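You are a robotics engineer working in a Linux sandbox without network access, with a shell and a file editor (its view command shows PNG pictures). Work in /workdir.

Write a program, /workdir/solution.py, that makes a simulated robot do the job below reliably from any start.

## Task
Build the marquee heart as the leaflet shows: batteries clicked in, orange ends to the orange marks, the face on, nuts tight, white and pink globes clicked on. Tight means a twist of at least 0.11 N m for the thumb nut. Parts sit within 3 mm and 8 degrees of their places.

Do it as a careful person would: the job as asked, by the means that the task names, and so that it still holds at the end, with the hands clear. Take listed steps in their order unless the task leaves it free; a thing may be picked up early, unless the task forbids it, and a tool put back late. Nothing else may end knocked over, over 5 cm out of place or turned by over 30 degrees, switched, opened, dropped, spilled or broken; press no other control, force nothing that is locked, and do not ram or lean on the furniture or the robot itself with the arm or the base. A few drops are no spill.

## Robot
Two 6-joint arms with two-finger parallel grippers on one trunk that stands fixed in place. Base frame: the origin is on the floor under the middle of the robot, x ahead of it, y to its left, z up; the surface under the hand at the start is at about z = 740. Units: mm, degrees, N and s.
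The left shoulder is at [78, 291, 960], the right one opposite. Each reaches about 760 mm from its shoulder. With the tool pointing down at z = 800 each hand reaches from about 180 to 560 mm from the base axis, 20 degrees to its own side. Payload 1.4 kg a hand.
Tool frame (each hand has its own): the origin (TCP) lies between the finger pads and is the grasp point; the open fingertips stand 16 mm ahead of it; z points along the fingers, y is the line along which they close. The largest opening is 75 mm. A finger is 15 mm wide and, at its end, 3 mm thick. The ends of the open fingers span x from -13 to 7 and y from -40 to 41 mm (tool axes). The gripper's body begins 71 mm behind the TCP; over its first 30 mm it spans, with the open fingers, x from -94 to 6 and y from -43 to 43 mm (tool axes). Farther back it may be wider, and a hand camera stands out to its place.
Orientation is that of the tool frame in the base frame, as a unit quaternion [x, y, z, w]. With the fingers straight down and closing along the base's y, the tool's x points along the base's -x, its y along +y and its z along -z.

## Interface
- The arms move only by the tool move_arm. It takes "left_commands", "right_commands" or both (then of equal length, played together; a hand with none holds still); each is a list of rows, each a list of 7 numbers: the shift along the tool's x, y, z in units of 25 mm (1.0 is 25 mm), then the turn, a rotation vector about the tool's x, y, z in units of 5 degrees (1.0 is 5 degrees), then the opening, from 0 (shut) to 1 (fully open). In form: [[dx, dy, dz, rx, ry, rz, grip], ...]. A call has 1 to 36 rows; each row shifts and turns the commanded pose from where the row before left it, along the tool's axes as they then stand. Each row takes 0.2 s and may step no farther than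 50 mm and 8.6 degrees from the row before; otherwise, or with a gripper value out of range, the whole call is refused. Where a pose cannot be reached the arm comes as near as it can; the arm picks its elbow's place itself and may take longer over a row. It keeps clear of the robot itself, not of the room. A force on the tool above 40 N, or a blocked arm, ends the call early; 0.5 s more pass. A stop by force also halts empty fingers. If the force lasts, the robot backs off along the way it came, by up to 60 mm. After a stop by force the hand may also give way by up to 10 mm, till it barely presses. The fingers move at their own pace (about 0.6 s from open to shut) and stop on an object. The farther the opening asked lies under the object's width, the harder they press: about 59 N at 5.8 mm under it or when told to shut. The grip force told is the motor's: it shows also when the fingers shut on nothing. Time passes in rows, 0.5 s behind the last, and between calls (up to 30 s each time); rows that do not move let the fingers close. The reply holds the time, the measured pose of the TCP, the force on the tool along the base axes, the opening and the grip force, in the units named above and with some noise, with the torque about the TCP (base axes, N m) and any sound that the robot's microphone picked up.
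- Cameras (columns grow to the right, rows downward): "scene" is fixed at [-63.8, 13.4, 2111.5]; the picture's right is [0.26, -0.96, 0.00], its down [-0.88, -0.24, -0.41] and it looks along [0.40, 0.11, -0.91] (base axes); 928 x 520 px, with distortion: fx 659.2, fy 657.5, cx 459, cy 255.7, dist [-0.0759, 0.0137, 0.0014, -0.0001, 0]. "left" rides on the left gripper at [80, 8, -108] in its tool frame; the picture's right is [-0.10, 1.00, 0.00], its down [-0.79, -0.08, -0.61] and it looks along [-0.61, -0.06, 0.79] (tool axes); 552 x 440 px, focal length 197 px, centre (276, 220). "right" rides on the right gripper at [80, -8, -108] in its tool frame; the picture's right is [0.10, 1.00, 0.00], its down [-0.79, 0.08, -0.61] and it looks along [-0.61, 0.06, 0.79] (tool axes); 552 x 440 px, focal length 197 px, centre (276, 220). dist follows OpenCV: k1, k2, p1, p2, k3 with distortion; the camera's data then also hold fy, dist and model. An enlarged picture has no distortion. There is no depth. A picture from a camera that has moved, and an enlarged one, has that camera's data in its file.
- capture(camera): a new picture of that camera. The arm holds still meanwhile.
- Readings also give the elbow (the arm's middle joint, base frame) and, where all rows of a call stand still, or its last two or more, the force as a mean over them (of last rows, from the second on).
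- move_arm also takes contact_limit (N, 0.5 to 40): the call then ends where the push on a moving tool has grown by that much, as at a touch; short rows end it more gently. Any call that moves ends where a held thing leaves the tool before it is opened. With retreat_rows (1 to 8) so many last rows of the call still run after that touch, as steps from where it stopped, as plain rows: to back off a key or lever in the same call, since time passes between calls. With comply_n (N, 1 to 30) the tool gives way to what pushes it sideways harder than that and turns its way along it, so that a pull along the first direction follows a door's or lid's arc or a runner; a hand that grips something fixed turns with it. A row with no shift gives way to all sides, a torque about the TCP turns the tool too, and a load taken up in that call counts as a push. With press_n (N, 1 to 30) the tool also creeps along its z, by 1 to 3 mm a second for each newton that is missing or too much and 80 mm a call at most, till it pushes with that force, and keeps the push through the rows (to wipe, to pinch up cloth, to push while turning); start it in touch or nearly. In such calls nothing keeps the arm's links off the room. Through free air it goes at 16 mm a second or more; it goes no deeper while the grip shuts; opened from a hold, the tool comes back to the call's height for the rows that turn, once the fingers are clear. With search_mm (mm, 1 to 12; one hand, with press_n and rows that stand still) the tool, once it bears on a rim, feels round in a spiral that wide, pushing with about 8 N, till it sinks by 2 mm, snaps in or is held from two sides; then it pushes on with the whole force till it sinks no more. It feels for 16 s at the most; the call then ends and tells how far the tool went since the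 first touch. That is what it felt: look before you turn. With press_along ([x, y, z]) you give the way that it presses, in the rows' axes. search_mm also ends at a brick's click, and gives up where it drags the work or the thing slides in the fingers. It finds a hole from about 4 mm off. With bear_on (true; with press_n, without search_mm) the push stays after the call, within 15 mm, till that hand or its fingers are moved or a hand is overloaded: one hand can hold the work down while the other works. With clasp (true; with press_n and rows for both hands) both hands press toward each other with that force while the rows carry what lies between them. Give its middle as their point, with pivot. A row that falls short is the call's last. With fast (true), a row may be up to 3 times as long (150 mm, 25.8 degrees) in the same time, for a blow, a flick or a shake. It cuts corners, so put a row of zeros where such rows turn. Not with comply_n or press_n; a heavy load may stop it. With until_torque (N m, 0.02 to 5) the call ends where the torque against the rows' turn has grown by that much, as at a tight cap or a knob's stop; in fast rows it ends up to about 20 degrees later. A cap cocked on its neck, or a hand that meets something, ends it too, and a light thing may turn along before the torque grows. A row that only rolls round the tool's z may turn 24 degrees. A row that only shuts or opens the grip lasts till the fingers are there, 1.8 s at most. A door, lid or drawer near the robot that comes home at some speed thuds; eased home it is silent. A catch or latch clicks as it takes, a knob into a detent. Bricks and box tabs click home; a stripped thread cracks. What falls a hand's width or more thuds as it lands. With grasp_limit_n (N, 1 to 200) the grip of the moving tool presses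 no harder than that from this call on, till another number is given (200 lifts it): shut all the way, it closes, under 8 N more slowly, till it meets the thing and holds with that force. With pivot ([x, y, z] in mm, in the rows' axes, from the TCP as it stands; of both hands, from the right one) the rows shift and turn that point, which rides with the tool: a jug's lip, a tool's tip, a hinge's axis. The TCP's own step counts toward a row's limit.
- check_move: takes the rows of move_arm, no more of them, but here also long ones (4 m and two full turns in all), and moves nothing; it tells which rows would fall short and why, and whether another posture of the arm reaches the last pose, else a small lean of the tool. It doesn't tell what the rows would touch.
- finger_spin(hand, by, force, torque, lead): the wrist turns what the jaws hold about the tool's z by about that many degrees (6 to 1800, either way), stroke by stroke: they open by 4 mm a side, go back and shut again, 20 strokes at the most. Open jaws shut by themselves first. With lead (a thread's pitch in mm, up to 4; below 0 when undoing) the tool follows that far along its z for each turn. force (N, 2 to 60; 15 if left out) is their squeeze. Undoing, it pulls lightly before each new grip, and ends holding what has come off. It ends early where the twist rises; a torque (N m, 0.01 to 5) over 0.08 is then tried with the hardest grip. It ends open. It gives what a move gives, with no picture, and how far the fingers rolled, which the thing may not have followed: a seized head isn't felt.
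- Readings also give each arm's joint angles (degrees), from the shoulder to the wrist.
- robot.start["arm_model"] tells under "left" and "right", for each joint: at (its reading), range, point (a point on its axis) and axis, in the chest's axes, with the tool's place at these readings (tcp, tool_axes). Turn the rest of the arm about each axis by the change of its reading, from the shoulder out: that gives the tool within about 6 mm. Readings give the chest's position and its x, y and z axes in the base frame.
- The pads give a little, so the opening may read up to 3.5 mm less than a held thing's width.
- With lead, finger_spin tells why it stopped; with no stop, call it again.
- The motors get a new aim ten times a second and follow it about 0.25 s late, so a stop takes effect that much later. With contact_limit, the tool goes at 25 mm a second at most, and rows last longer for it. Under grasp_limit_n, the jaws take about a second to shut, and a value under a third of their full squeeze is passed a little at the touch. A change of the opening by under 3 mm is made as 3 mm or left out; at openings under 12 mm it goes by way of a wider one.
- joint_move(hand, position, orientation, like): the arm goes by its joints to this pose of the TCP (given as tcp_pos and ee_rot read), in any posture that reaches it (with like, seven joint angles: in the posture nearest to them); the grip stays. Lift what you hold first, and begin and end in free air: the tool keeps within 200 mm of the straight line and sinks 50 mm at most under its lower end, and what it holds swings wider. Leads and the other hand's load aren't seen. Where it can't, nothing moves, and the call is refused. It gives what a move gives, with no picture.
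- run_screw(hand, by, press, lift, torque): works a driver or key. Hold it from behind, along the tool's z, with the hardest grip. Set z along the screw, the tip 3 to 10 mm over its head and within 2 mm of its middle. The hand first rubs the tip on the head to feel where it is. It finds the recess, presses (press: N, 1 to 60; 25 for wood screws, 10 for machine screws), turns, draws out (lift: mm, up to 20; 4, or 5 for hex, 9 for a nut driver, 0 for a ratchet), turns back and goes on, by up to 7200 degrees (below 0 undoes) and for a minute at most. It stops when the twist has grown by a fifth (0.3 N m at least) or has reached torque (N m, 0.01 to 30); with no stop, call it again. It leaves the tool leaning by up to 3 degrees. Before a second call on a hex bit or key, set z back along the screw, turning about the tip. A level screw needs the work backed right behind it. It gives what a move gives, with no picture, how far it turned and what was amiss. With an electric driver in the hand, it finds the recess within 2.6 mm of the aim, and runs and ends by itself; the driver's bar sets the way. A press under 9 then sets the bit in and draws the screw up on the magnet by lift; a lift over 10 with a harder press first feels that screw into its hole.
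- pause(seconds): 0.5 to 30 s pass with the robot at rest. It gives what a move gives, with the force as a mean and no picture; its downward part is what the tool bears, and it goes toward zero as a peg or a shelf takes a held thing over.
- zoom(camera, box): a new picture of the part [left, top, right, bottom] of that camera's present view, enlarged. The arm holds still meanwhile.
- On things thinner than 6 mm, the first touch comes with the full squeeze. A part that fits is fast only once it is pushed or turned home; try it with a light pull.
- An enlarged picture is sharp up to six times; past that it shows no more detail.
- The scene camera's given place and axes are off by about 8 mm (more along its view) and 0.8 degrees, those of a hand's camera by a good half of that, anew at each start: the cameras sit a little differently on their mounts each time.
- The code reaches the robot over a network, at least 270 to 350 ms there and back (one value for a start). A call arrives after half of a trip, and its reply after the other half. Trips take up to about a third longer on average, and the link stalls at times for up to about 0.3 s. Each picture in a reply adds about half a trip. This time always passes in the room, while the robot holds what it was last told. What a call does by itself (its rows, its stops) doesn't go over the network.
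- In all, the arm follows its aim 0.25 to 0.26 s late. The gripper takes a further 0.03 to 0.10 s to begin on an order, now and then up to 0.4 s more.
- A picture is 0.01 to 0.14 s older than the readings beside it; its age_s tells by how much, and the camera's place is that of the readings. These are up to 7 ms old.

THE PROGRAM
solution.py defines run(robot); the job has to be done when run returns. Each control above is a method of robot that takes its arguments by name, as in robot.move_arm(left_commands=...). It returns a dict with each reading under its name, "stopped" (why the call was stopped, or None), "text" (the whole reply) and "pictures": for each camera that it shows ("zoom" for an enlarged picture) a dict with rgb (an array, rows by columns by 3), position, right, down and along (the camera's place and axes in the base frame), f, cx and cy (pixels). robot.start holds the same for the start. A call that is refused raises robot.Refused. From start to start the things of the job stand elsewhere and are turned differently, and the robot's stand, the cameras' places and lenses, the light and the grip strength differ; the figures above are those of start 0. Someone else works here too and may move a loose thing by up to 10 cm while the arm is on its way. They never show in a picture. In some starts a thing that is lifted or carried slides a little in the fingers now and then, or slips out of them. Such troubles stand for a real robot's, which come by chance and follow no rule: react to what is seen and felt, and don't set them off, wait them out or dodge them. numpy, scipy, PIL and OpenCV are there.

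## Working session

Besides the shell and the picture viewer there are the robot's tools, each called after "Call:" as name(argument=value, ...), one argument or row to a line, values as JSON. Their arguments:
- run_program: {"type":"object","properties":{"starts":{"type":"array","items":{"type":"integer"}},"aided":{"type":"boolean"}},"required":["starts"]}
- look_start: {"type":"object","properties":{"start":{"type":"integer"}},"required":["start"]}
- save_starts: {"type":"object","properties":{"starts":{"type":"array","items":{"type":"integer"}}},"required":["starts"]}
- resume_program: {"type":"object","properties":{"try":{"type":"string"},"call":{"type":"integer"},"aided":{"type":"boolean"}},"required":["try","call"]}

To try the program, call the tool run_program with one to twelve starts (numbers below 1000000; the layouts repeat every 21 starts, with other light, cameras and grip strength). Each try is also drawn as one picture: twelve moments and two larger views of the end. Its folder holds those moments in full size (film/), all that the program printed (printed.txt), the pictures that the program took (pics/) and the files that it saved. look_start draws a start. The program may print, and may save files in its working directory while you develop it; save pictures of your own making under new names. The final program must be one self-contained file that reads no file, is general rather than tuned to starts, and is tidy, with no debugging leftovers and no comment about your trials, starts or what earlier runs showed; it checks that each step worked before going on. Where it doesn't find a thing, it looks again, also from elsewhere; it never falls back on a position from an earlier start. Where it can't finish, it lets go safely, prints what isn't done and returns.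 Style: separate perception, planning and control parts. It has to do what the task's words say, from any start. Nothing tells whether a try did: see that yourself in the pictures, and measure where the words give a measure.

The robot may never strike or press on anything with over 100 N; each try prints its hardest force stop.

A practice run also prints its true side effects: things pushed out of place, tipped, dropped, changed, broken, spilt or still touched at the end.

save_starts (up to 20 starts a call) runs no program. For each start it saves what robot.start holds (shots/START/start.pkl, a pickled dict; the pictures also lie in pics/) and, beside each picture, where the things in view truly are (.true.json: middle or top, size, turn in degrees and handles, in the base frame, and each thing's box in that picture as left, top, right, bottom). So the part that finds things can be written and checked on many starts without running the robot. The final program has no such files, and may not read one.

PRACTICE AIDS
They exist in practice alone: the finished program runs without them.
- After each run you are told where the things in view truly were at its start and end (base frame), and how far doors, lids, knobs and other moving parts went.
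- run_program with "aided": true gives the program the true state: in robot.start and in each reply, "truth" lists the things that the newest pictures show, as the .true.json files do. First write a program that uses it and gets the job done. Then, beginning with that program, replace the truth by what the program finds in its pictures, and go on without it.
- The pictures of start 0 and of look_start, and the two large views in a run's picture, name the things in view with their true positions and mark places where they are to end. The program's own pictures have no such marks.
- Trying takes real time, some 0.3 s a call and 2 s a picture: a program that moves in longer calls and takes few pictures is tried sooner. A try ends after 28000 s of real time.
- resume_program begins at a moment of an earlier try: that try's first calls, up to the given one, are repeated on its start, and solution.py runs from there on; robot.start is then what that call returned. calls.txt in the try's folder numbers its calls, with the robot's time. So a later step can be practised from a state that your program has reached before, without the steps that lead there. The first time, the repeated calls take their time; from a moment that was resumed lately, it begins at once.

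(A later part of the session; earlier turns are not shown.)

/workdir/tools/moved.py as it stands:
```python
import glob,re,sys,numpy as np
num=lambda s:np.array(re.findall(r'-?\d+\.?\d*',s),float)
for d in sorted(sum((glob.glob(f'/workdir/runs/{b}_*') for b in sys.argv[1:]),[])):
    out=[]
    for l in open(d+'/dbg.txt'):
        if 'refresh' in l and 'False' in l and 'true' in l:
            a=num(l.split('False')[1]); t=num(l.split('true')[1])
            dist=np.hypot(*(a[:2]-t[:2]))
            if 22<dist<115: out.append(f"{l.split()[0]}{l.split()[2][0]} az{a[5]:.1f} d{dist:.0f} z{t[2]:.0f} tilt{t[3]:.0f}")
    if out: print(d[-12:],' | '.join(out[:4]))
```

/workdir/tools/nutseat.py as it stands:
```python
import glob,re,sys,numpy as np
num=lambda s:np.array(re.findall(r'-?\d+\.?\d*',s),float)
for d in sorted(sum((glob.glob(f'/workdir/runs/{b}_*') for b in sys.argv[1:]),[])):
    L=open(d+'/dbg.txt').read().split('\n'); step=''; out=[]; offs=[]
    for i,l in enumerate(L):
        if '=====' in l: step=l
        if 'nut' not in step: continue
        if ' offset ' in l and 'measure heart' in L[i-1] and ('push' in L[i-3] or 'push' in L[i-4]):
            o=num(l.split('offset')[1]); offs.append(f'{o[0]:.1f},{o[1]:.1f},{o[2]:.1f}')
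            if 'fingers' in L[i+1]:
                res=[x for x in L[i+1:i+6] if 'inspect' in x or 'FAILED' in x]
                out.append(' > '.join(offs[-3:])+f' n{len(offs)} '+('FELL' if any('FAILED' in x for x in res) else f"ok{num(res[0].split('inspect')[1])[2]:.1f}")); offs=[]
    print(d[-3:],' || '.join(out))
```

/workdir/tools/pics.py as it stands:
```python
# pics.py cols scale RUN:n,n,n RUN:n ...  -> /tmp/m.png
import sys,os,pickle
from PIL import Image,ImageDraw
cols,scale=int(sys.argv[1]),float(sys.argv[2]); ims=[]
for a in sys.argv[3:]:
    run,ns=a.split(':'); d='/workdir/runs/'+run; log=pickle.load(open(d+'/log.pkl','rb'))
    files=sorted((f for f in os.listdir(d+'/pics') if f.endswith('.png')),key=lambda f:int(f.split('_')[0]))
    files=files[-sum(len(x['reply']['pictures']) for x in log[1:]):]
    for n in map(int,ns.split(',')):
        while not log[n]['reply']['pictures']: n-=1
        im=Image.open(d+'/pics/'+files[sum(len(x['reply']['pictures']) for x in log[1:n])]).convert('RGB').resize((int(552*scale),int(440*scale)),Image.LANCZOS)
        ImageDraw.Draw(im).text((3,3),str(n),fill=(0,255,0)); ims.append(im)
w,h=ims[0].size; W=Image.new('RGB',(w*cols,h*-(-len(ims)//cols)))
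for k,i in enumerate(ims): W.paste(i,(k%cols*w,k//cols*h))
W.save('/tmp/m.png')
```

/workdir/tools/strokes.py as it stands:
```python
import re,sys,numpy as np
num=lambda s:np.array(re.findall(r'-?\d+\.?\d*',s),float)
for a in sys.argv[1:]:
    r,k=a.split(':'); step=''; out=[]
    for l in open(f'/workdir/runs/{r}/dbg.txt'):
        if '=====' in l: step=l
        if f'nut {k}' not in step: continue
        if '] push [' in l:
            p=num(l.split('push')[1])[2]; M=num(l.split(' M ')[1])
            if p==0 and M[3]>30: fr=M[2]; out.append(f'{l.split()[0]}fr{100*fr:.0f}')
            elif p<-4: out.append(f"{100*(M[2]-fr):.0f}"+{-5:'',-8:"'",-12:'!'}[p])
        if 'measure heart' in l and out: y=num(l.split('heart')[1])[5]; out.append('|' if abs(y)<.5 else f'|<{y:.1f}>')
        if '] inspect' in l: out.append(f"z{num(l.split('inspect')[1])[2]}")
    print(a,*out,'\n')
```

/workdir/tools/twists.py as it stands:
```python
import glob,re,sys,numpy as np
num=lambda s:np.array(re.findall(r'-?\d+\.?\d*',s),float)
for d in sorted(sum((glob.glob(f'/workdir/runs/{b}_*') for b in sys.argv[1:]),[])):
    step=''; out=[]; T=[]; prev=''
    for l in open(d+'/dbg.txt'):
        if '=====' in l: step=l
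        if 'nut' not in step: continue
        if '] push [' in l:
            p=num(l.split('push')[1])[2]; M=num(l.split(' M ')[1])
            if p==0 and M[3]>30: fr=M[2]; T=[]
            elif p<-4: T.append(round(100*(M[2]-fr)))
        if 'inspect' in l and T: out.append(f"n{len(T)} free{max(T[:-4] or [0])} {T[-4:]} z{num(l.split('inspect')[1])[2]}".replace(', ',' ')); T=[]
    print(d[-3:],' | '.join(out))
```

Call:
run_program(
  starts=[840,15,5006,5038,5019,5008,946,948,952,956,958,962],
  aided=true,
)

```text
start 840: the program ran to its end; ended at 2521 s after 1279 calls; force stops 0; side effects: none; picture: runs/034_start840/film.png
truly, at the start (base frame, mm): heart back box middle [556.0, 187.0, 758.0], turned 93.0 degrees; red heart face middle [477.0, 477.0, 749.0], turned 71.0 degrees; white globe middle [335.0, 189.0, 752.0], turned 165.0 degrees; pink globe middle [493.0, -180.0, 760.0], turned 10.0 degrees; white globe middle [470.0, 33.0, 752.0], turned 81.0 degrees; pink globe middle [401.0, -79.0, 760.0], turned 93.0 degrees; white globe middle [396.0, 126.0, 752.0], turned 163.0 degrees; pink globe middle [421.0, -294.0, 752.0], turned -86.0 degrees; white globe middle [330.0, -106.0, 752.0], turned -143.0 degrees; pink globe middle [362.0, -216.0, 752.0], turned -124.0 degrees; white globe middle [377.0, 256.0, 752.0], turned -19.0 degrees; pink globe middle [356.0, -269.0, 752.0], turned -180.0 degrees; white globe middle [742.0, -119.0, 752.0], turned -42.0 degrees; pink globe middle [500.0, -37.0, 759.0], turned -5.0 degrees; battery middle [386.0, 19.0, 755.0], turned 0.0 degrees; battery middle [386.0, -25.0, 755.0], turned 0.0 degrees
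truly, at the end (base frame, mm): heart back box middle [557.0, 184.0, 758.0], turned 94.0 degrees; red heart face middle [557.0, 184.0, 775.0], turned 94.0 degrees; white globe middle [503.0, 180.0, 786.0], turned 116.0 degrees; pink globe middle [478.0, 215.0, 786.0], turned -81.0 degrees; white globe middle [559.0, 246.0, 786.0], turned -153.0 degrees; pink globe middle [522.0, 270.0, 786.0], turned -119.0 degrees; white globe middle [629.0, 190.0, 786.0], turned 100.0 degrees; pink globe middle [599.0, 157.0, 786.0], turned -153.0 degrees; white globe middle [494.0, 101.0, 786.0], turned -136.0 degrees; pink globe middle [483.0, 142.0, 786.0], turned -137.0 degrees; white globe middle [482.0, 257.0, 786.0], turned -179.0 degrees; pink globe middle [535.0, 94.0, 786.0], turned 176.0 degrees; white globe middle [568.0, 124.0, 786.0], turned -138.0 degrees; pink globe middle [594.0, 218.0, 786.0], turned -34.0 degrees; thumb nut middle [588.0, 187.0, 777.0], turned 71.0 degrees; thumb nut middle [518.0, 234.0, 777.0], turned -141.0 degrees
The heart is built.

start 15: the program ran to its end; ended at 2373 s after 1141 calls; force stops 0; side effects: none; picture: runs/034_start15/film.png
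truly, at the start (base frame, mm): heart back box middle [368.0, 107.0, 758.0], turned -91.0 degrees; red heart face middle [430.0, 435.0, 749.0], turned 34.0 degrees; white globe middle [395.0, -242.0, 760.0], turned 71.0 degrees; pink globe middle [228.0, 26.0, 752.0], turned -76.0 degrees; white globe middle [330.0, -180.0, 756.0], turned -50.0 degrees; pink globe middle [538.0, -65.0, 752.0], turned 95.0 degrees; white globe middle [329.0, -226.0, 756.0], turned -15.0 degrees; pink globe middle [568.0, 126.0, 752.0], turned 156.0 degrees; white globe middle [489.0, -329.0, 752.0], turned -86.0 degrees; pink globe middle [271.0, -325.0, 752.0], turned -61.0 degrees; white globe middle [530.0, -185.0, 752.0], turned 17.0 degrees; pink globe middle [277.0, -230.0, 760.0], turned -77.0 degrees; white globe middle [586.0, -149.0, 752.0], turned 7.0 degrees; pink globe middle [584.0, -220.0, 752.0], turned 147.0 degrees; battery middle [286.0, -31.0, 755.0], turned 0.0 degrees; battery middle [286.0, -75.0, 755.0], turned 0.0 degrees
truly, at the end (base frame, mm): heart back box middle [379.0, 101.0, 758.0], turned -90.0 degrees; red heart face middle [378.0, 101.0, 775.0], turned -90.0 degrees; white globe middle [432.0, 101.0, 786.0], turned -93.0 degrees; pink globe middle [339.0, 71.0, 786.0], turned -98.0 degrees; white globe middle [306.0, 101.0, 786.0], turned -80.0 degrees; pink globe middle [455.0, 64.0, 786.0], turned -99.0 degrees; white globe middle [372.0, 162.0, 786.0], turned -131.0 degrees; pink globe middle [406.0, 13.0, 786.0], turned 96.0 degrees; white globe middle [448.0, 179.0, 786.0], turned -130.0 degrees; pink globe middle [407.0, 189.0, 786.0], turned -148.0 degrees; white globe middle [372.0, 40.0, 786.0], turned -115.0 degrees; pink globe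 middle [339.0, 132.0, 786.0], turned -99.0 degrees; white globe middle [447.0, 22.0, 786.0], turned -97.0 degrees; pink globe middle [455.0, 138.0, 786.0], turned -121.0 degrees; thumb nut middle [348.0, 101.0, 777.0], turned -101.0 degrees; thumb nut middle [414.0, 153.0, 777.0], turned -114.0 degrees
white globe 4: it isn't where it was
The heart is built.

start 5006: the program ran to its end; ended at 2427 s after 1156 calls; force stops 0; side effects: none; picture: runs/034_start5006/film.png
truly, at the start (base frame, mm): heart back box middle [415.0, -10.0, 758.0], turned -90.0 degrees; red heart face middle [424.0, 329.0, 749.0], turned -132.0 degrees; white globe middle [271.0, -106.0, 752.0], turned 151.0 degrees; pink globe middle [315.0, -238.0, 760.0], turned 176.0 degrees; white globe middle [513.0, -401.0, 752.0], turned -113.0 degrees; pink globe middle [310.0, -313.0, 760.0], turned 20.0 degrees; white globe middle [605.0, -168.0, 752.0], turned 100.0 degrees; pink globe middle [379.0, -455.0, 752.0], turned -57.0 degrees; white globe middle [370.0, -329.0, 760.0], turned -153.0 degrees; pink globe middle [494.0, -204.0, 760.0], turned -156.0 degrees; white globe middle [595.0, -105.0, 752.0], turned -176.0 degrees; pink globe middle [636.0, -251.0, 752.0], turned 121.0 degrees; white globe middle [576.0, -247.0, 752.0], turned 78.0 degrees; pink globe middle [608.0, -43.0, 752.0], turned 126.0 degrees; battery middle [336.0, -131.0, 755.0], turned 0.0 degrees; battery middle [336.0, -175.0, 755.0], turned 0.0 degrees
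truly, at the end (base frame, mm): heart back box middle [422.0, -10.0, 758.0], turned -95.0 degrees; red heart face middle [421.0, -11.0, 775.0], turned -95.0 degrees; white globe middle [350.0, -5.0, 786.0], turned -150.0 degrees; pink globe middle [385.0, 23.0, 786.0], turned 131.0 degrees; white globe middle [497.0, 62.0, 786.0], turned -101.0 degrees; pink globe middle [501.0, 20.0, 786.0], turned 161.0 degrees; white globe middle [484.0, -94.0, 786.0], turned -84.0 degrees; pink globe middle [457.0, 75.0, 786.0], turned -175.0 degrees; white globe middle [420.0, 51.0, 786.0], turned -161.0 degrees; pink globe middle [443.0, -101.0, 786.0], turned -48.0 degrees; white globe middle [410.0, -70.0, 786.0], turned 16.0 degrees; pink globe middle [495.0, -53.0, 786.0], turned -132.0 degrees; white globe middle [475.0, -15.0, 786.0], turned 145.0 degrees; pink globe middle [380.0, -37.0, 786.0], turned 153.0 degrees; battery middle [416.0, -10.0, 754.0], turned -94.0 degrees; battery middle [452.0, -13.0, 754.0], turned -94.0 degrees
The heart is built.

start 5038: the program ran to its end; ended at 2536 s after 1177 calls; force stops 0; side effects: none; picture: runs/034_start5038/film.png
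truly, at the start (base frame, mm): heart back box middle [431.0, 168.0, 758.0], turned -82.0 degrees; red heart face middle [524.0, 504.0, 749.0], turned 138.0 degrees; white globe middle [561.0, -9.0, 752.0], turned -81.0 degrees; pink globe middle [480.0, -267.0, 752.0], turned -69.0 degrees; white globe middle [429.0, -249.0, 752.0], turned -88.0 degrees; pink globe middle [343.0, -171.0, 760.0], turned 109.0 degrees; white globe middle [616.0, -31.0, 752.0], turned 110.0 degrees; pink globe middle [284.0, -85.0, 751.0], turned 142.0 degrees; white globe middle [355.0, -250.0, 752.0], turned 33.0 degrees; pink globe middle [600.0, -140.0, 751.0], turned 125.0 degrees; white globe middle [637.0, -100.0, 752.0], turned 121.0 degrees; pink globe middle [631.0, 132.0, 752.0], turned 67.0 degrees; white globe middle [456.0, -66.0, 760.0], turned -91.0 degrees; pink globe middle [461.0, -110.0, 760.0], turned -34.0 degrees; battery middle [336.0, 19.0, 755.0], turned 0.0 degrees; battery middle [336.0, -25.0, 755.0], turned 0.0 degrees
truly, at the end (base frame, mm): heart back box middle [424.0, 178.0, 758.0], turned -85.0 degrees; red heart face middle [425.0, 178.0, 775.0], turned -85.0 degrees; white globe middle [352.0, 172.0, 786.0], turned -27.0 degrees; pink globe middle [382.0, 205.0, 786.0], turned -73.0 degrees; white globe middle [478.0, 183.0, 786.0], turned 169.0 degrees; pink globe middle [497.0, 222.0, 786.0], turned 132.0 degrees; white globe middle [412.0, 238.0, 786.0], turned 131.0 degrees; pink globe middle [504.0, 148.0, 786.0], turned -124.0 degrees; white globe middle [486.0, 263.0, 786.0], turned -32.0 degrees; pink globe middle [445.0, 269.0, 786.0], turned 87.0 degrees; white globe middle [500.0, 106.0, 786.0], turned 131.0 degrees; pink globe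 middle [388.0, 144.0, 786.0], turned 143.0 degrees; white globe middle [423.0, 117.0, 786.0], turned 165.0 degrees; pink globe middle [460.0, 93.0, 786.0], turned 104.0 degrees; thumb nut middle [394.0, 175.0, 777.0], turned 87.0 degrees; thumb nut middle [455.0, 233.0, 777.0], turned -112.0 degrees
nut 3: it isn't where it was
white globe 6: it isn't where it was
The heart is built.

start 5019: the program ran to its end; ended at 2665 s after 1368 calls; force stops 0; side effects: none; picture: runs/034_start5019/film.png
truly, at the start (base frame, mm): heart back box middle [556.0, 187.0, 758.0], turned 93.0 degrees; red heart face middle [478.0, 476.0, 749.0], turned 71.0 degrees; white globe middle [335.0, 189.0, 752.0], turned 165.0 degrees; pink globe middle [493.0, -180.0, 760.0], turned 10.0 degrees; white globe middle [470.0, 33.0, 752.0], turned 81.0 degrees; pink globe middle [401.0, -79.0, 760.0], turned 93.0 degrees; white globe middle [396.0, 126.0, 752.0], turned 163.0 degrees; pink globe middle [421.0, -294.0, 752.0], turned -86.0 degrees; white globe middle [330.0, -107.0, 752.0], turned -143.0 degrees; pink globe middle [362.0, -216.0, 752.0], turned -124.0 degrees; white globe middle [377.0, 256.0, 752.0], turned -19.0 degrees; pink globe middle [356.0, -269.0, 752.0], turned -180.0 degrees; white globe middle [742.0, -119.0, 752.0], turned -42.0 degrees; pink globe middle [500.0, -37.0, 759.0], turned -5.0 degrees; battery middle [386.0, 19.0, 755.0], turned 0.0 degrees; battery middle [386.0, -25.0, 755.0], turned 0.0 degrees
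truly, at the end (base frame, mm): heart back box middle [555.0, 194.0, 758.0], turned 94.0 degrees; red heart face middle [555.0, 193.0, 775.0], turned 94.0 degrees; white globe middle [501.0, 190.0, 786.0], turned 159.0 degrees; pink globe middle [477.0, 225.0, 786.0], turned -114.0 degrees; white globe middle [558.0, 255.0, 786.0], turned -153.0 degrees; pink globe middle [521.0, 280.0, 786.0], turned -84.0 degrees; white globe middle [627.0, 199.0, 786.0], turned 139.0 degrees; pink globe middle [597.0, 166.0, 786.0], turned -107.0 degrees; white globe middle [492.0, 111.0, 786.0], turned -146.0 degrees; pink globe middle [481.0, 152.0, 786.0], turned -112.0 degrees; white globe middle [481.0, 267.0, 786.0], turned 154.0 degrees; pink globe middle [533.0, 104.0, 786.0], turned 176.0 degrees; white globe middle [566.0, 133.0, 786.0], turned 107.0 degrees; pink globe middle [593.0, 227.0, 786.0], turned 27.0 degrees; thumb nut middle [586.0, 196.0, 777.0], turned 97.0 degrees; thumb nut middle [517.0, 243.0, 777.0], turned -156.0 degrees
The heart is built.

start 5008: the program ran to its end; ended at 2588 s after 1242 calls; force stops 0; side effects: none; picture: runs/034_start5008/film.png
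truly, at the start (base frame, mm): heart back box middle [465.0, -10.0, 758.0], turned -90.0 degrees; red heart face middle [464.0, 318.0, 749.0], turned 100.0 degrees; white globe middle [480.0, 143.0, 752.0], turned -72.0 degrees; pink globe middle [545.0, -298.0, 760.0], turned 160.0 degrees; white globe middle [499.0, -309.0, 760.0], turned -61.0 degrees; pink globe middle [709.0, -281.0, 752.0], turned 141.0 degrees; white globe middle [494.0, -442.0, 752.0], turned -127.0 degrees; pink globe middle [327.0, -134.0, 752.0], turned 169.0 degrees; white globe middle [557.0, -396.0, 752.0], turned 27.0 degrees; pink globe middle [635.0, -178.0, 752.0], turned 82.0 degrees; white globe middle [408.0, -460.0, 752.0], turned 168.0 degrees; pink globe middle [391.0, -363.0, 753.0], turned -120.0 degrees; white globe middle [635.0, -15.0, 752.0], turned 172.0 degrees; pink globe middle [649.0, -339.0, 752.0], turned -48.0 degrees; battery middle [386.0, -131.0, 755.0], turned 0.0 degrees; battery middle [386.0, -175.0, 755.0], turned 0.0 degrees
truly, at the end (base frame, mm): heart back box middle [467.0, -10.0, 758.0], turned -91.0 degrees; red heart face middle [466.0, -10.0, 775.0], turned -91.0 degrees; white globe middle [394.0, -10.0, 786.0], turned 68.0 degrees; pink globe middle [542.0, -48.0, 786.0], turned 174.0 degrees; white globe middle [537.0, 67.0, 786.0], turned 88.0 degrees; pink globe middle [427.0, 20.0, 786.0], turned 49.0 degrees; white globe middle [520.0, -11.0, 786.0], turned -129.0 degrees; pink globe middle [427.0, -40.0, 786.0], turned 162.0 degrees; white globe middle [535.0, -90.0, 786.0], turned -105.0 degrees; pink globe middle [494.0, -99.0, 786.0], turned -165.0 degrees; white globe middle [461.0, 50.0, 786.0], turned 146.0 degrees; pink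 globe middle [544.0, 26.0, 786.0], turned -180.0 degrees; white globe middle [459.0, -71.0, 786.0], turned -151.0 degrees; pink globe middle [496.0, 77.0, 786.0], turned 135.0 degrees; thumb nut middle [436.0, -10.0, 777.0], turned 121.0 degrees; thumb nut middle [501.0, -63.0, 777.0], turned -70.0 degrees
white globe 3: it isn't where it was
pink globe 5: it isn't where it was
The heart is built.

start 946: the program ran to its end; ended at 2373 s after 1161 calls; force stops 0; side effects: none; picture: runs/034_start946/film.png
truly, at the start (base frame, mm): heart back box middle [377.0, 100.0, 758.0], turned -5.0 degrees; red heart face middle [492.0, 399.0, 749.0], turned 161.0 degrees; white globe middle [595.0, -119.0, 751.0], turned 96.0 degrees; pink globe middle [455.0, -357.0, 752.0], turned 79.0 degrees; white globe middle [527.0, -346.0, 752.0], turned -124.0 degrees; pink globe middle [648.0, -259.0, 752.0], turned -157.0 degrees; white globe middle [676.0, -139.0, 752.0], turned -144.0 degrees; pink globe middle [282.0, -201.0, 752.0], turned -35.0 degrees; white globe middle [279.0, -285.0, 752.0], turned -104.0 degrees; pink globe middle [567.0, 75.0, 752.0], turned 68.0 degrees; white globe middle [356.0, -374.0, 752.0], turned -160.0 degrees; pink globe middle [650.0, -200.0, 752.0], turned -178.0 degrees; white globe middle [413.0, -78.0, 752.0], turned -12.0 degrees; pink globe middle [363.0, -268.0, 760.0], turned 39.0 degrees; battery middle [336.0, -81.0, 755.0], turned 0.0 degrees; battery middle [336.0, -125.0, 755.0], turned 0.0 degrees
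truly, at the end (base frame, mm): heart back box middle [398.0, 80.0, 758.0], turned -4.0 degrees; red heart face middle [398.0, 80.0, 775.0], turned -4.0 degrees; white globe middle [459.0, 69.0, 786.0], turned 76.0 degrees; pink globe middle [367.0, 159.0, 786.0], turned 153.0 degrees; white globe middle [337.0, 77.0, 786.0], turned 75.0 degrees; pink globe middle [440.0, 154.0, 786.0], turned -126.0 degrees; white globe middle [481.0, 144.0, 786.0], turned -4.0 degrees; pink globe middle [426.0, 38.0, 786.0], turned -140.0 degrees; white globe middle [402.0, 134.0, 786.0], turned 13.0 degrees; pink globe middle [312.0, 114.0, 786.0], turned 14.0 degrees; white globe middle [325.0, 154.0, 786.0], turned -74.0 degrees; pink globe middle [488.0, 102.0, 786.0], turned -90.0 degrees; white globe middle [394.0, 8.0, 786.0], turned -132.0 degrees; pink globe middle [366.0, 42.0, 786.0], turned -138.0 degrees; thumb nut middle [453.0, 111.0, 777.0], turned 95.0 degrees; thumb nut middle [349.0, 118.0, 777.0], turned -25.0 degrees
white globe 5: it isn't where it was
The heart is built.

start 948: the program ran to its end; ended at 2511 s after 1197 calls; force stops 0; side effects: none; picture: runs/034_start948/film.png
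truly, at the start (base frame, mm): heart back box middle [465.0, 140.0, 758.0], turned -90.0 degrees; red heart face middle [515.0, 477.0, 749.0], turned -109.0 degrees; white globe middle [629.0, -310.0, 752.0], turned -36.0 degrees; pink globe middle [706.0, 39.0, 752.0], turned 19.0 degrees; white globe middle [361.0, -271.0, 752.0], turned -52.0 degrees; pink globe middle [477.0, -68.0, 759.0], turned 144.0 degrees; white globe middle [431.0, -77.0, 758.0], turned 48.0 degrees; pink globe middle [535.0, -175.0, 760.0], turned -69.0 degrees; white globe middle [693.0, -205.0, 752.0], turned -66.0 degrees; pink globe middle [634.0, -229.0, 752.0], turned -174.0 degrees; white globe middle [419.0, -248.0, 751.0], turned 18.0 degrees; pink globe middle [619.0, 187.0, 752.0], turned 38.0 degrees; white globe middle [460.0, -162.0, 760.0], turned 116.0 degrees; pink globe middle [331.0, 34.0, 752.0], turned -4.0 degrees; battery middle [386.0, 19.0, 755.0], turned 0.0 degrees; battery middle [386.0, -25.0, 755.0], turned 0.0 degrees
truly, at the end (base frame, mm): heart back box middle [473.0, 132.0, 758.0], turned -91.0 degrees; red heart face middle [474.0, 132.0, 775.0], turned -91.0 degrees; white globe middle [544.0, 210.0, 786.0], turned -9.0 degrees; pink globe middle [503.0, 220.0, 786.0], turned 41.0 degrees; white globe middle [467.0, 193.0, 786.0], turned -59.0 degrees; pink globe middle [548.0, 94.0, 786.0], turned -37.0 degrees; white globe middle [401.0, 134.0, 786.0], turned -110.0 degrees; pink globe middle [550.0, 168.0, 786.0], turned -82.0 degrees; white globe middle [527.0, 131.0, 786.0], turned 165.0 degrees; pink globe middle [434.0, 164.0, 786.0], turned 160.0 degrees; white globe middle [540.0, 53.0, 786.0], turned 44.0 degrees; pink globe middle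 [433.0, 103.0, 786.0], turned 130.0 degrees; white globe middle [465.0, 72.0, 786.0], turned -123.0 degrees; pink globe middle [499.0, 44.0, 786.0], turned 138.0 degrees; thumb nut middle [507.0, 80.0, 777.0], turned -96.0 degrees; thumb nut middle [442.0, 133.0, 777.0], turned 20.0 degrees
the face: stopped in row 6 (left hand): the held thing left the tool; the commanded pose is now the measured one
The heart is built.

start 952: the program ran to its end; ended at 2627 s after 1253 calls; force stops 0; side effects: none; picture: runs/034_start952/film.png
truly, at the start (base frame, mm): heart back box middle [415.0, 90.0, 758.0], turned -90.0 degrees; red heart face middle [474.0, 373.0, 749.0], turned 175.0 degrees; white globe middle [513.0, -37.0, 751.0], turned 95.0 degrees; pink globe middle [624.0, -86.0, 752.0], turned 142.0 degrees; white globe middle [663.0, -269.0, 752.0], turned 26.0 degrees; pink globe middle [367.0, -216.0, 760.0], turned 105.0 degrees; white globe middle [535.0, -231.0, 760.0], turned 71.0 degrees; pink globe middle [477.0, -305.0, 751.0], turned 75.0 degrees; white globe middle [382.0, -167.0, 756.0], turned 9.0 degrees; pink globe middle [475.0, -345.0, 752.0], turned -95.0 degrees; white globe middle [646.0, 3.0, 752.0], turned 141.0 degrees; pink globe middle [639.0, -175.0, 752.0], turned -7.0 degrees; white globe middle [636.0, 71.0, 752.0], turned 162.0 degrees; pink globe middle [367.0, -313.0, 752.0], turned -25.0 degrees; battery middle [336.0, -31.0, 755.0], turned 0.0 degrees; battery middle [336.0, -75.0, 755.0], turned 0.0 degrees
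truly, at the end (base frame, mm): heart back box middle [430.0, 83.0, 758.0], turned -95.0 degrees; red heart face middle [430.0, 84.0, 775.0], turned -95.0 degrees; white globe middle [358.0, 90.0, 786.0], turned 136.0 degrees; pink globe middle [388.0, 57.0, 786.0], turned 81.0 degrees; white globe middle [429.0, 145.0, 786.0], turned -41.0 degrees; pink globe middle [394.0, 117.0, 786.0], turned 165.0 degrees; white globe middle [506.0, 156.0, 786.0], turned -21.0 degrees; pink globe middle [503.0, 40.0, 786.0], turned 131.0 degrees; white globe middle [484.0, 79.0, 786.0], turned -61.0 degrees; pink globe middle [466.0, 169.0, 786.0], turned 144.0 degrees; white globe middle [492.0, -1.0, 786.0], turned -165.0 degrees; pink globe middle [451.0, -7.0, 786.0], turned -28.0 degrees; white globe middle [418.0, 23.0, 786.0], turned -146.0 degrees; pink globe middle [510.0, 114.0, 786.0], turned -126.0 degrees; battery middle [460.0, 81.0, 754.0], turned -95.0 degrees; thumb nut middle [399.0, 86.0, 777.0], turned -27.0 degrees
The heart is built.

start 956: the program ran to its end; ended at 2742 s after 1374 calls; force stops 0; side effects: none; picture: runs/034_start956/film.png
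truly, at the start (base frame, mm): heart back box middle [391.0, 27.0, 758.0], turned -88.0 degrees; red heart face middle [476.0, 320.0, 749.0], turned 78.0 degrees; white globe middle [538.0, -78.0, 752.0], turned -119.0 degrees; pink globe middle [433.0, -403.0, 752.0], turned 59.0 degrees; white globe middle [381.0, -334.0, 754.0], turned -146.0 degrees; pink globe middle [582.0, -439.0, 752.0], turned 37.0 degrees; white globe middle [658.0, -234.0, 752.0], turned -87.0 degrees; pink globe middle [489.0, -389.0, 752.0], turned -1.0 degrees; white globe middle [281.0, -381.0, 752.0], turned 136.0 degrees; pink globe middle [598.0, -221.0, 752.0], turned 63.0 degrees; white globe middle [603.0, 84.0, 752.0], turned 55.0 degrees; pink globe middle [456.0, -321.0, 760.0], turned 84.0 degrees; white globe middle [560.0, -5.0, 752.0], turned 180.0 degrees; pink globe middle [375.0, -415.0, 752.0], turned 39.0 degrees; battery middle [336.0, -131.0, 755.0], turned 0.0 degrees; battery middle [336.0, -175.0, 755.0], turned 0.0 degrees
truly, at the end (base frame, mm): heart back box middle [394.0, 26.0, 758.0], turned -90.0 degrees; red heart face middle [394.0, 27.0, 775.0], turned -90.0 degrees; white globe middle [387.0, -35.0, 786.0], turned 75.0 degrees; pink globe middle [470.0, 63.0, 786.0], turned -64.0 degrees; white globe middle [463.0, 104.0, 786.0], turned -171.0 degrees; pink globe middle [354.0, 57.0, 786.0], turned 164.0 degrees; white globe middle [462.0, -53.0, 786.0], turned -141.0 degrees; pink globe middle [470.0, -11.0, 786.0], turned -139.0 degrees; white globe middle [447.0, 26.0, 786.0], turned 60.0 degrees; pink globe middle [354.0, -4.0, 786.0], turned 92.0 degrees; white globe middle [387.0, 87.0, 786.0], turned -53.0 degrees; pink globe middle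 [421.0, -62.0, 786.0], turned -160.0 degrees; white globe middle [321.0, 26.0, 786.0], turned 114.0 degrees; pink globe middle [422.0, 114.0, 786.0], turned 162.0 degrees; thumb nut middle [429.0, 78.0, 777.0], turned 49.0 degrees; thumb nut middle [428.0, -26.0, 777.0], turned -141.0 degrees
white globe 3: it isn't where it was
white globe 3: it isn't where it was
white globe 6: it isn't where it was
white globe 6: it isn't where it was
white globe 6: it isn't where it was
The heart is built.

start 958: the program ran to its end; ended at 2447 s after 1179 calls; force stops 0; side effects: none; picture: runs/034_start958/film.png
truly, at the start (base frame, mm): heart back box middle [415.0, 190.0, 758.0], turned -90.0 degrees; red heart face middle [476.0, 479.0, 749.0], turned -150.0 degrees; white globe middle [486.0, -55.0, 760.0], turned 97.0 degrees; pink globe middle [594.0, 187.0, 752.0], turned 150.0 degrees; white globe middle [606.0, 125.0, 752.0], turned -125.0 degrees; pink globe middle [538.0, -218.0, 752.0], turned 100.0 degrees; white globe middle [614.0, 61.0, 752.0], turned -104.0 degrees; pink globe middle [363.0, -72.0, 760.0], turned -113.0 degrees; white globe middle [424.0, -224.0, 752.0], turned 107.0 degrees; pink globe middle [362.0, -196.0, 752.0], turned -146.0 degrees; white globe middle [606.0, 274.0, 752.0], turned 174.0 degrees; pink globe middle [312.0, -219.0, 752.0], turned -169.0 degrees; white globe middle [620.0, -114.0, 752.0], turned 3.0 degrees; pink globe middle [400.0, -110.0, 759.0], turned 126.0 degrees; battery middle [336.0, 69.0, 755.0], turned 0.0 degrees; battery middle [336.0, 25.0, 755.0], turned 0.0 degrees
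truly, at the end (base frame, mm): heart back box middle [399.0, 196.0, 758.0], turned -90.0 degrees; red heart face middle [398.0, 195.0, 775.0], turned -90.0 degrees; white globe middle [453.0, 196.0, 786.0], turned 135.0 degrees; pink globe middle [359.0, 166.0, 786.0], turned -100.0 degrees; white globe middle [326.0, 196.0, 786.0], turned 173.0 degrees; pink globe middle [427.0, 284.0, 786.0], turned -179.0 degrees; white globe middle [468.0, 118.0, 786.0], turned 106.0 degrees; pink globe middle [359.0, 226.0, 786.0], turned 127.0 degrees; white globe middle [392.0, 257.0, 786.0], turned 135.0 degrees; pink globe middle [475.0, 159.0, 786.0], turned 139.0 degrees; white globe middle [392.0, 135.0, 786.0], turned -76.0 degrees; pink globe middle [475.0, 233.0, 786.0], turned 93.0 degrees; white globe middle [468.0, 275.0, 786.0], turned -83.0 degrees; pink globe middle [427.0, 108.0, 786.0], turned -130.0 degrees; battery middle [429.0, 196.0, 754.0], turned -90.0 degrees; thumb nut middle [434.0, 248.0, 777.0], turned 121.0 degrees
The heart is built.

start 962: the program ran to its end; ended at 2271 s after 1109 calls; force stops 0; side effects: none; picture: runs/034_start962/film.png
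truly, at the start (base frame, mm): heart back box middle [527.0, 134.0, 758.0], turned 90.0 degrees; red heart face middle [556.0, 446.0, 749.0], turned -141.0 degrees; white globe middle [468.0, -83.0, 764.0], turned -88.0 degrees; pink globe middle [460.0, -247.0, 760.0], turned 69.0 degrees; white globe middle [448.0, -344.0, 752.0], turned 13.0 degrees; pink globe middle [481.0, -123.0, 760.0], turned -8.0 degrees; white globe middle [713.0, -181.0, 752.0], turned -10.0 degrees; pink globe middle [535.0, -339.0, 752.0], turned 11.0 degrees; white globe middle [658.0, -269.0, 752.0], turned 18.0 degrees; pink globe middle [615.0, -149.0, 752.0], turned 23.0 degrees; white globe middle [433.0, -146.0, 751.0], turned -35.0 degrees; pink globe middle [383.0, 114.0, 752.0], turned 155.0 degrees; white globe middle [649.0, -200.0, 752.0], turned -168.0 degrees; pink globe middle [382.0, -315.0, 752.0], turned -25.0 degrees; battery middle [386.0, -31.0, 755.0], turned 0.0 degrees; battery middle [386.0, -75.0, 755.0], turned 0.0 degrees
truly, at the end (base frame, mm): heart back box middle [540.0, 134.0, 758.0], turned 87.0 degrees; red heart face middle [540.0, 135.0, 775.0], turned 87.0 degrees; white globe middle [612.0, 130.0, 786.0], turned -61.0 degrees; pink globe middle [462.0, 102.0, 786.0], turned -162.0 degrees; white globe middle [543.0, 73.0, 786.0], turned 159.0 degrees; pink globe middle [517.0, 224.0, 786.0], turned 180.0 degrees; white globe middle [486.0, 137.0, 786.0], turned 175.0 degrees; pink globe middle [507.0, 48.0, 786.0], turned 170.0 degrees; white globe middle [467.0, 60.0, 786.0], turned -160.0 degrees; pink globe middle [466.0, 176.0, 786.0], turned -27.0 degrees; white globe middle [550.0, 195.0, 786.0], turned -122.0 degrees; pink globe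 middle [581.0, 163.0, 786.0], turned -160.0 degrees; white globe middle [475.0, 217.0, 786.0], turned 139.0 degrees; pink globe middle [578.0, 102.0, 786.0], turned 173.0 degrees; thumb nut middle [502.0, 84.0, 777.0], turned -46.0 degrees; thumb nut middle [571.0, 133.0, 777.0], turned -95.0 degrees
The heart is built.
```

```bash
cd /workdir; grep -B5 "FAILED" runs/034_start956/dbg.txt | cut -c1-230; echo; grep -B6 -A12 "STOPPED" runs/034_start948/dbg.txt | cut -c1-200
```

```text
[749] fingers 46.0 -> 46.3 0.2
[751] refresh white globe False [400.  328.  752.6] ax [-0.51  0.86 -0.05] q0.98 0 true [387.0, 306.0, 752.0] tilt 75 yaw -124.0
[751] plan white globe L pick [398.1 331.2 760.3] ax [ 0.27 -0.46 -0.84] place [395.3 333.6 763.8] ax [ 0.51 -0.61 -0.61] rest az 1
[753] refresh white globe False [400.  328.  752.6] ax [-0.51  0.86 -0.05] q0.98 0 true [387.0, 306.0, 752.0] tilt 75 yaw -124.0
[755] SEARCH white globe (array([400.  , 328.  , 752.56]), 1) [[655.0, -240.0, 752.0], [274.0, -380.0, 752.0], [381.0, 307.0, 754.0], [378.0, -333.0, 755.0]]
[755] FAILED it isn't where it was < fetch click_in persist do _do2 build run run <module> _run_code
--
[777] refresh white globe True [ 433.8 -211.7  768.8] ax [-0.  0.  1.] q1.00 1 true [436.0, -210.0, 764.0] tilt 0 yaw 158.0
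[777] plan white globe R pick [ 430.7 -212.6  776.8] ax [ 0.25  0.07 -0.96] place [457.1 -53.7 798.2] ax [ 0.26 -0.05 -0.97] last
[777] plan white globe R pick [ 430.7 -212.6  776.8] ax [ 0.25  0.07 -0.96] place [457.1 -53.7 798.2] ax [ 0.26 -0.05 -0.97] last
[779] refresh white globe False [ 433.8 -211.7  768.8] ax [-0.  0.  1.] q1.00 1 true [436.0, -210.0, 764.0] tilt 0 yaw 158.0
[781] SEARCH white globe (array([ 433.78, -211.73,  768.83]), 1) [[434.0, -210.0, 768.0], [655.0, -240.0, 752.0], [274.0, -380.0, 752.0], [381.0, 307.0, 754.0]]
[781] FAILED it isn't where it was < fetch click_in persist do _do2 build run run <module> _run_code
--
[906] inspect [-0.1  0.2 -0.   0.6  0.5 -0.1] true [463.0, 104.0, 786.0] tilt 0 yaw -171.0
[906] ===== white globe 6 call 906 t 1873.3
[906] plan white globe L pick [376.6 310.6 760.3] ax [ 0.45 -0.31 -0.83] place [398.8 331.2 767.3] ax [ 0.17 -0.47 -0.87] rest az 1
[909] refresh white globe False [381.1 307.5 753.8] ax [-0.78  0.54  0.32] q0.95 0 true [387.0, 306.0, 752.0] tilt 75 yaw -124.0
[952] SEARCH white globe (array([381.13, 307.47, 753.79]), 2) [[388.0, 303.0, 755.0]]
[952] FAILED it isn't where it was < fetch click_in persist do _do2 build run run <module> _run_code
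[952] PRINT white globe 6: it isn't where it was
[990] SEARCH white globe () [[388.0, 303.0, 755.0]]
[990] plan white globe L pick [389.7 301.3 763.6] ax [-0.29  0.23 -0.93] place [395.  328.9 766.3] ax [ 0.49 -0.09 -0.87] rest az 1
[993] refresh white globe False [388.  302.6 755.3] ax [ 0.68 -0.53  0.51] q0.53 0 true [387.0, 306.0, 752.0] tilt 75 yaw -124.0
[995] SEARCH white globe (array([388.01, 302.62, 755.32]), 3) [[382.0, 308.0, 754.0]]
[995] FAILED it isn't where it was < fetch click_in persist do _do2 build run run <module> _run_code
--
[1050] refresh white globe True [398.5 327.6 760.1] ax [-0. -0.  1.] q1.00 1 true [401.0, 328.0, 756.0] tilt 0 yaw 12.0
[1050] plan white globe L pick [395.3 327.4 768. ] ax [ 0.26  0.02 -0.97] place [382.8  86.9 798.2] ax [ 0.21 -0.15 -0.97] last
[1050] plan white globe L pick [395.3 327.4 768. ] ax [ 0.26  0.02 -0.97] place [382.8  86.9 798.2] ax [ 0.21 -0.15 -0.97] last
[1052] refresh white globe False [398.5 327.6 760.1] ax [-0. -0.  1.] q1.00 1 true [401.0, 328.0, 756.0] tilt 0 yaw 12.0
[1054] SEARCH white globe (array([398.45, 327.63, 760.08]), 4) [[398.0, 328.0, 762.0]]
[1054] FAILED it isn't where it was < fetch click_in persist do _do2 build run run <module> _run_code

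[144] ===== the face call 144 t 310.3
[144] plan face L pick [449.9 430.4 763.7] ax [ 0.08 -0.15 -0.98] place [419.4  76.7 790.5] ax [ 0.13 -0.12 -0.98] last
[146] plan face L pick [450.6 430.5 763.7] ax [ 0.08 -0.15 -0.98] place [419.4  76.7 790.5] ax [ 0.13 -0.12 -0.98] last
[148] measure face [-0.34  0.66  1.31  0.03  0.28  0.06] q0.92 n351
[152] settle [-0.54  0.24  0.52] [ 0.07  0.25 -0.06]
[153] fingers 0 -> 3.3 55.3
[154] STOPPED stopped in row 6 (left hand): the held thing left the tool; the commanded pose is now the measured one
[154] FAILED stopped in row 6 (left hand): the held thing left the tool; the commanded pose is now the measured one < command follow _follow2 slide take fetch lay_face_on put_face_on persist do
[154] PRINT the face: stopped in row 6 (left hand): the held thing left the tool; the commanded pose is now the measured one
[155] fingers 0 -> 0.0 42.5
[156] fingers 15 -> 15.2 0.1
[157] plan face L pick [450.4 430.1 763.7] ax [ 0.08 -0.15 -0.98] place [419.4  76.7 790.5] ax [ 0.13 -0.12 -0.98] last
[159] plan face L pick [444.1 428.6 763.7] ax [ 0.08 -0.15 -0.98] place [419.4  76.7 790.5] ax [ 0.13 -0.12 -0.98] last
[161] measure face [-0.71  0.6   1.17  0.07  0.18  0.07] q0.92 n336
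[163] settle [ 0.23 -0.27  0.42] [0.03 0.02 0.01]
[164] fingers 0 -> 3.3 55.1
[166] hold [17.1 74.5 22.6] ax [-0.17  0.01 -0.99] q0.89 n268 true [505.0, 472.0, 783.0] tilt 1 yaw -111.0
[168] hold [17.1 74.4 22.8] ax [-0.17  0.01 -0.99] q0.84 n266 true [497.0, 189.0, 816.0] tilt 1 yaw -90.0
[169] measure box [ 0.56  0.85  0.18 -0.03 -0.08  0.08] q0.93 n213
```

```bash
cd /workdir && python tools/nutseat.py 034 2>&1 | tail -12 | cut -c1-200; python tools/twists.py 034 | tail -12 | cut -c1-200; python tools/moved.py 034 2>&1 | tail -30 | cut -c1-200; grep "refresh.*False" runs/034_start{15,5038,5008,946}/dbg.txt | cut -c10-200
```

```text
t15 0.2,-0.1,4.9 n1 ok4.7 || -0.0,-0.1,5.1 n1 ok4.9 || 0.6,0.7,5.5 n1 ok5.3
006 0.1,-0.0,4.8 n1 ok4.7 || -0.2,0.2,4.5 n1 ok5.4 || 0.1,0.0,5.3 n1 ok5.6
008 -0.4,-0.4,6.0 n1 ok4.9 || -0.2,0.1,4.6 n1 ok4.6 || 0.2,0.1,4.9 n1 ok4.9
019 0.0,0.0,5.2 n1 ok5.0 || 0.0,0.1,5.0 n1 ok5.2 || -0.2,-0.2,5.2 n1 ok5.0
038 0.1,0.4,4.3 n1 ok5.2 || -0.2,-0.3,4.6 n1 ok5.2 || -0.1,-0.2,4.6 n1 ok5.2
840 0.1,0.0,5.3 n1 ok5.7 || 0.1,0.3,5.2 n1 ok5.8 || -0.0,-0.0,5.1 n1 ok5.3
946 -0.2,-0.0,4.7 n1 ok5.4 || 0.0,0.0,5.0 n1 ok5.2 || -0.2,0.1,4.5 n1 ok5.1
948 0.1,0.2,4.9 n1 ok4.8 || 0.0,0.0,5.1 n1 ok5.0 || 0.2,0.0,5.6 n1 ok6.1
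952 0.0,-0.0,4.6 n1 ok5.0 || 0.0,-0.0,4.9 n1 ok5.7 || 0.0,0.0,5.1 n1 ok5.4
956 0.0,-0.0,5.1 n1 ok5.3 || 0.2,-0.2,5.3 n1 ok5.3 || 0.2,-0.2,4.3 n1 ok5.2
958 0.3,0.4,4.9 n1 ok5.1 || -0.0,-0.0,4.9 n1 ok4.8 || -0.0,-0.1,5.0 n1 ok5.5
962 0.1,-0.0,4.6 n1 ok5.1 || 0.1,-0.1,5.1 n1 ok4.7 || 0.0,0.0,5.2 n1 ok5.3
t15 n22 free12 [18 28 9 26] z-0.2 | n26 free27 [21 9 15 32] z0.5 | n18 free6 [4 15 28 25] z-0.0
006 n23 free19 [32 13 23 38] z0.5 | n20 free12 [17 28 9 27] z0.8 | n17 free6 [4 3 25 27] z0.6
008 n18 free3 [3 21 30 25] z0.1 | n19 free7 [6 3 24 41] z0.3 | n21 free4 [18 29 20 35] z0.4
019 n94 free17 [10 22 26 31] z0.3 | n18 free8 [7 16 27 27] z0.6 | n20 free4 [-2 12 35 27] z0.3
038 n20 free10 [24 37 22 33] z-0.0 | n18 free3 [-1 17 33 33] z0.6 | n26 free10 [3 18 33 31] z0.9
840 n24 free4 [-1 0 30 27] z0.3 | n20 free13 [16 31 11 27] z1.4 | n42 free11 [1 23 31 34] z0.4
946 n22 free10 [8 21 33 28] z0.2 | n18 free8 [3 21 29 27] z0.4 | n18 free6 [4 16 28 31] z0.0
948 n28 free27 [18 10 18 26] z0.9 | n21 free25 [22 17 3 43] z0.1 | n18 free7 [6 18 25 27] z0.4
952 n18 free9 [4 19 29 25] z0.1 | n21 free9 [4 12 29 27] z0.4 | n19 free9 [23 27 22 32] z1.1
956 n29 free17 [19 31 14 27] z0.2 | n18 free7 [6 23 26 34] z0.3 | n20 free16 [17 31 14 26] z0.2
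958 n18 free6 [2 14 25 24] z0.1 | n23 free22 [20 10 29 27] z0.4 | n21 free9 [4 24 23 26] z0.7
962 n25 free19 [8 23 26 29] z0.6 | n27 free21 [32 12 23 24] z0.5 | n20 free14 [15 30 7 28] z0.6
34_start5008 [686]w az0.0 d23 z752 tilt91 | [688]w az0.0 d23 z752 tilt91 | [1119]p az0.0 d39 z752 tilt75 | [1122]p az0.0 d39 z752 tilt75
34_start5038 [857]w az0.0 d37 z752 tilt91 | [859]w az0.0 d37 z752 tilt91
034_start946 [802]w az1.0 d79 z786 tilt0
034_start956 [751]w az-0.1 d26 z752 tilt75 | [753]w az-0.1 d26 z752 tilt75
start15/dbg.txt:[777] refresh white globe False [ 360.  -328.   752.6] ax [-0.87  0.5   0.  ] q0.99 0 true [361.0, -342.0, 752.0] tilt 91 yaw -119.0
start15/dbg.txt:[779] refresh white globe False [ 360.  -328.   752.6] ax [-0.87  0.5   0.  ] q0.99 0 true [361.0, -342.0, 752.0] tilt 91 yaw -119.0
start5038/dbg.txt:[459] refresh nut False [339.3 -69.2 759.7] ax [ 0. -0.  1.] q0.98 1 
start5038/dbg.txt:[857] refresh white globe False [ 400.  -328.   752.6] ax [-0.5   0.87  0.  ] q1.00 0 true [432.0, -310.0, 752.0] tilt 91 yaw -147.0
start5038/dbg.txt:[859] refresh white globe False [ 400.  -328.   752.6] ax [-0.5   0.87  0.  ] q1.00 0 true [432.0, -310.0, 752.0] tilt 91 yaw -147.0
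start5008/dbg.txt:[686] refresh white globe False [356.   64.  752.6] ax [-0.87  0.5   0.  ] q1.00 0 true [358.0, 41.0, 752.0] tilt 91 yaw -121.0
start5008/dbg.txt:[688] refresh white globe False [356.   64.  752.6] ax [-0.87  0.5   0.  ] q1.00 0 true [358.0, 41.0, 752.0] tilt 91 yaw -121.0
start5008/dbg.txt:[1119] refresh pink globe False [356.   64.  752.6] ax [0.5  0.87 0.  ] q1.00 0 true [380.0, 33.0, 752.0] tilt 75 yaw -43.0
start5008/dbg.txt:[1122] refresh pink globe False [356.   64.  752.6] ax [0.5  0.87 0.  ] q1.00 0 true [380.0, 33.0, 752.0] tilt 75 yaw -43.0
start946/dbg.txt:[802] refresh white globe False [416.3 -67.7 761. ] ax [-0.01  0.05  1.  ] q0.99 1 true [394.0, 8.0, 786.0] tilt 0 yaw -132.0
```

```bash
cd /workdir && python tools/pics.py 3 0.7 034_start956:779,909,993,1052,751 034_start946:802; python tools/strokes.py 034_start5019:1 | cut -c1-200 | head -60
```

```text
034_start5019:1 z5.0 [211]fr1 | 2 | 2 | 3 | 1 | 7 | 3 | 3 | 2 | 3 | 7 | 10 | 12! 12! 12! 10! | 10! 11! 12! 4! | 11! 8! 11! 12! | 10! 12! 9! 12! | 12! 9! 11! 17! | 11! 12! 11! 7! | 12! 11! 9! 11! | 11!
```

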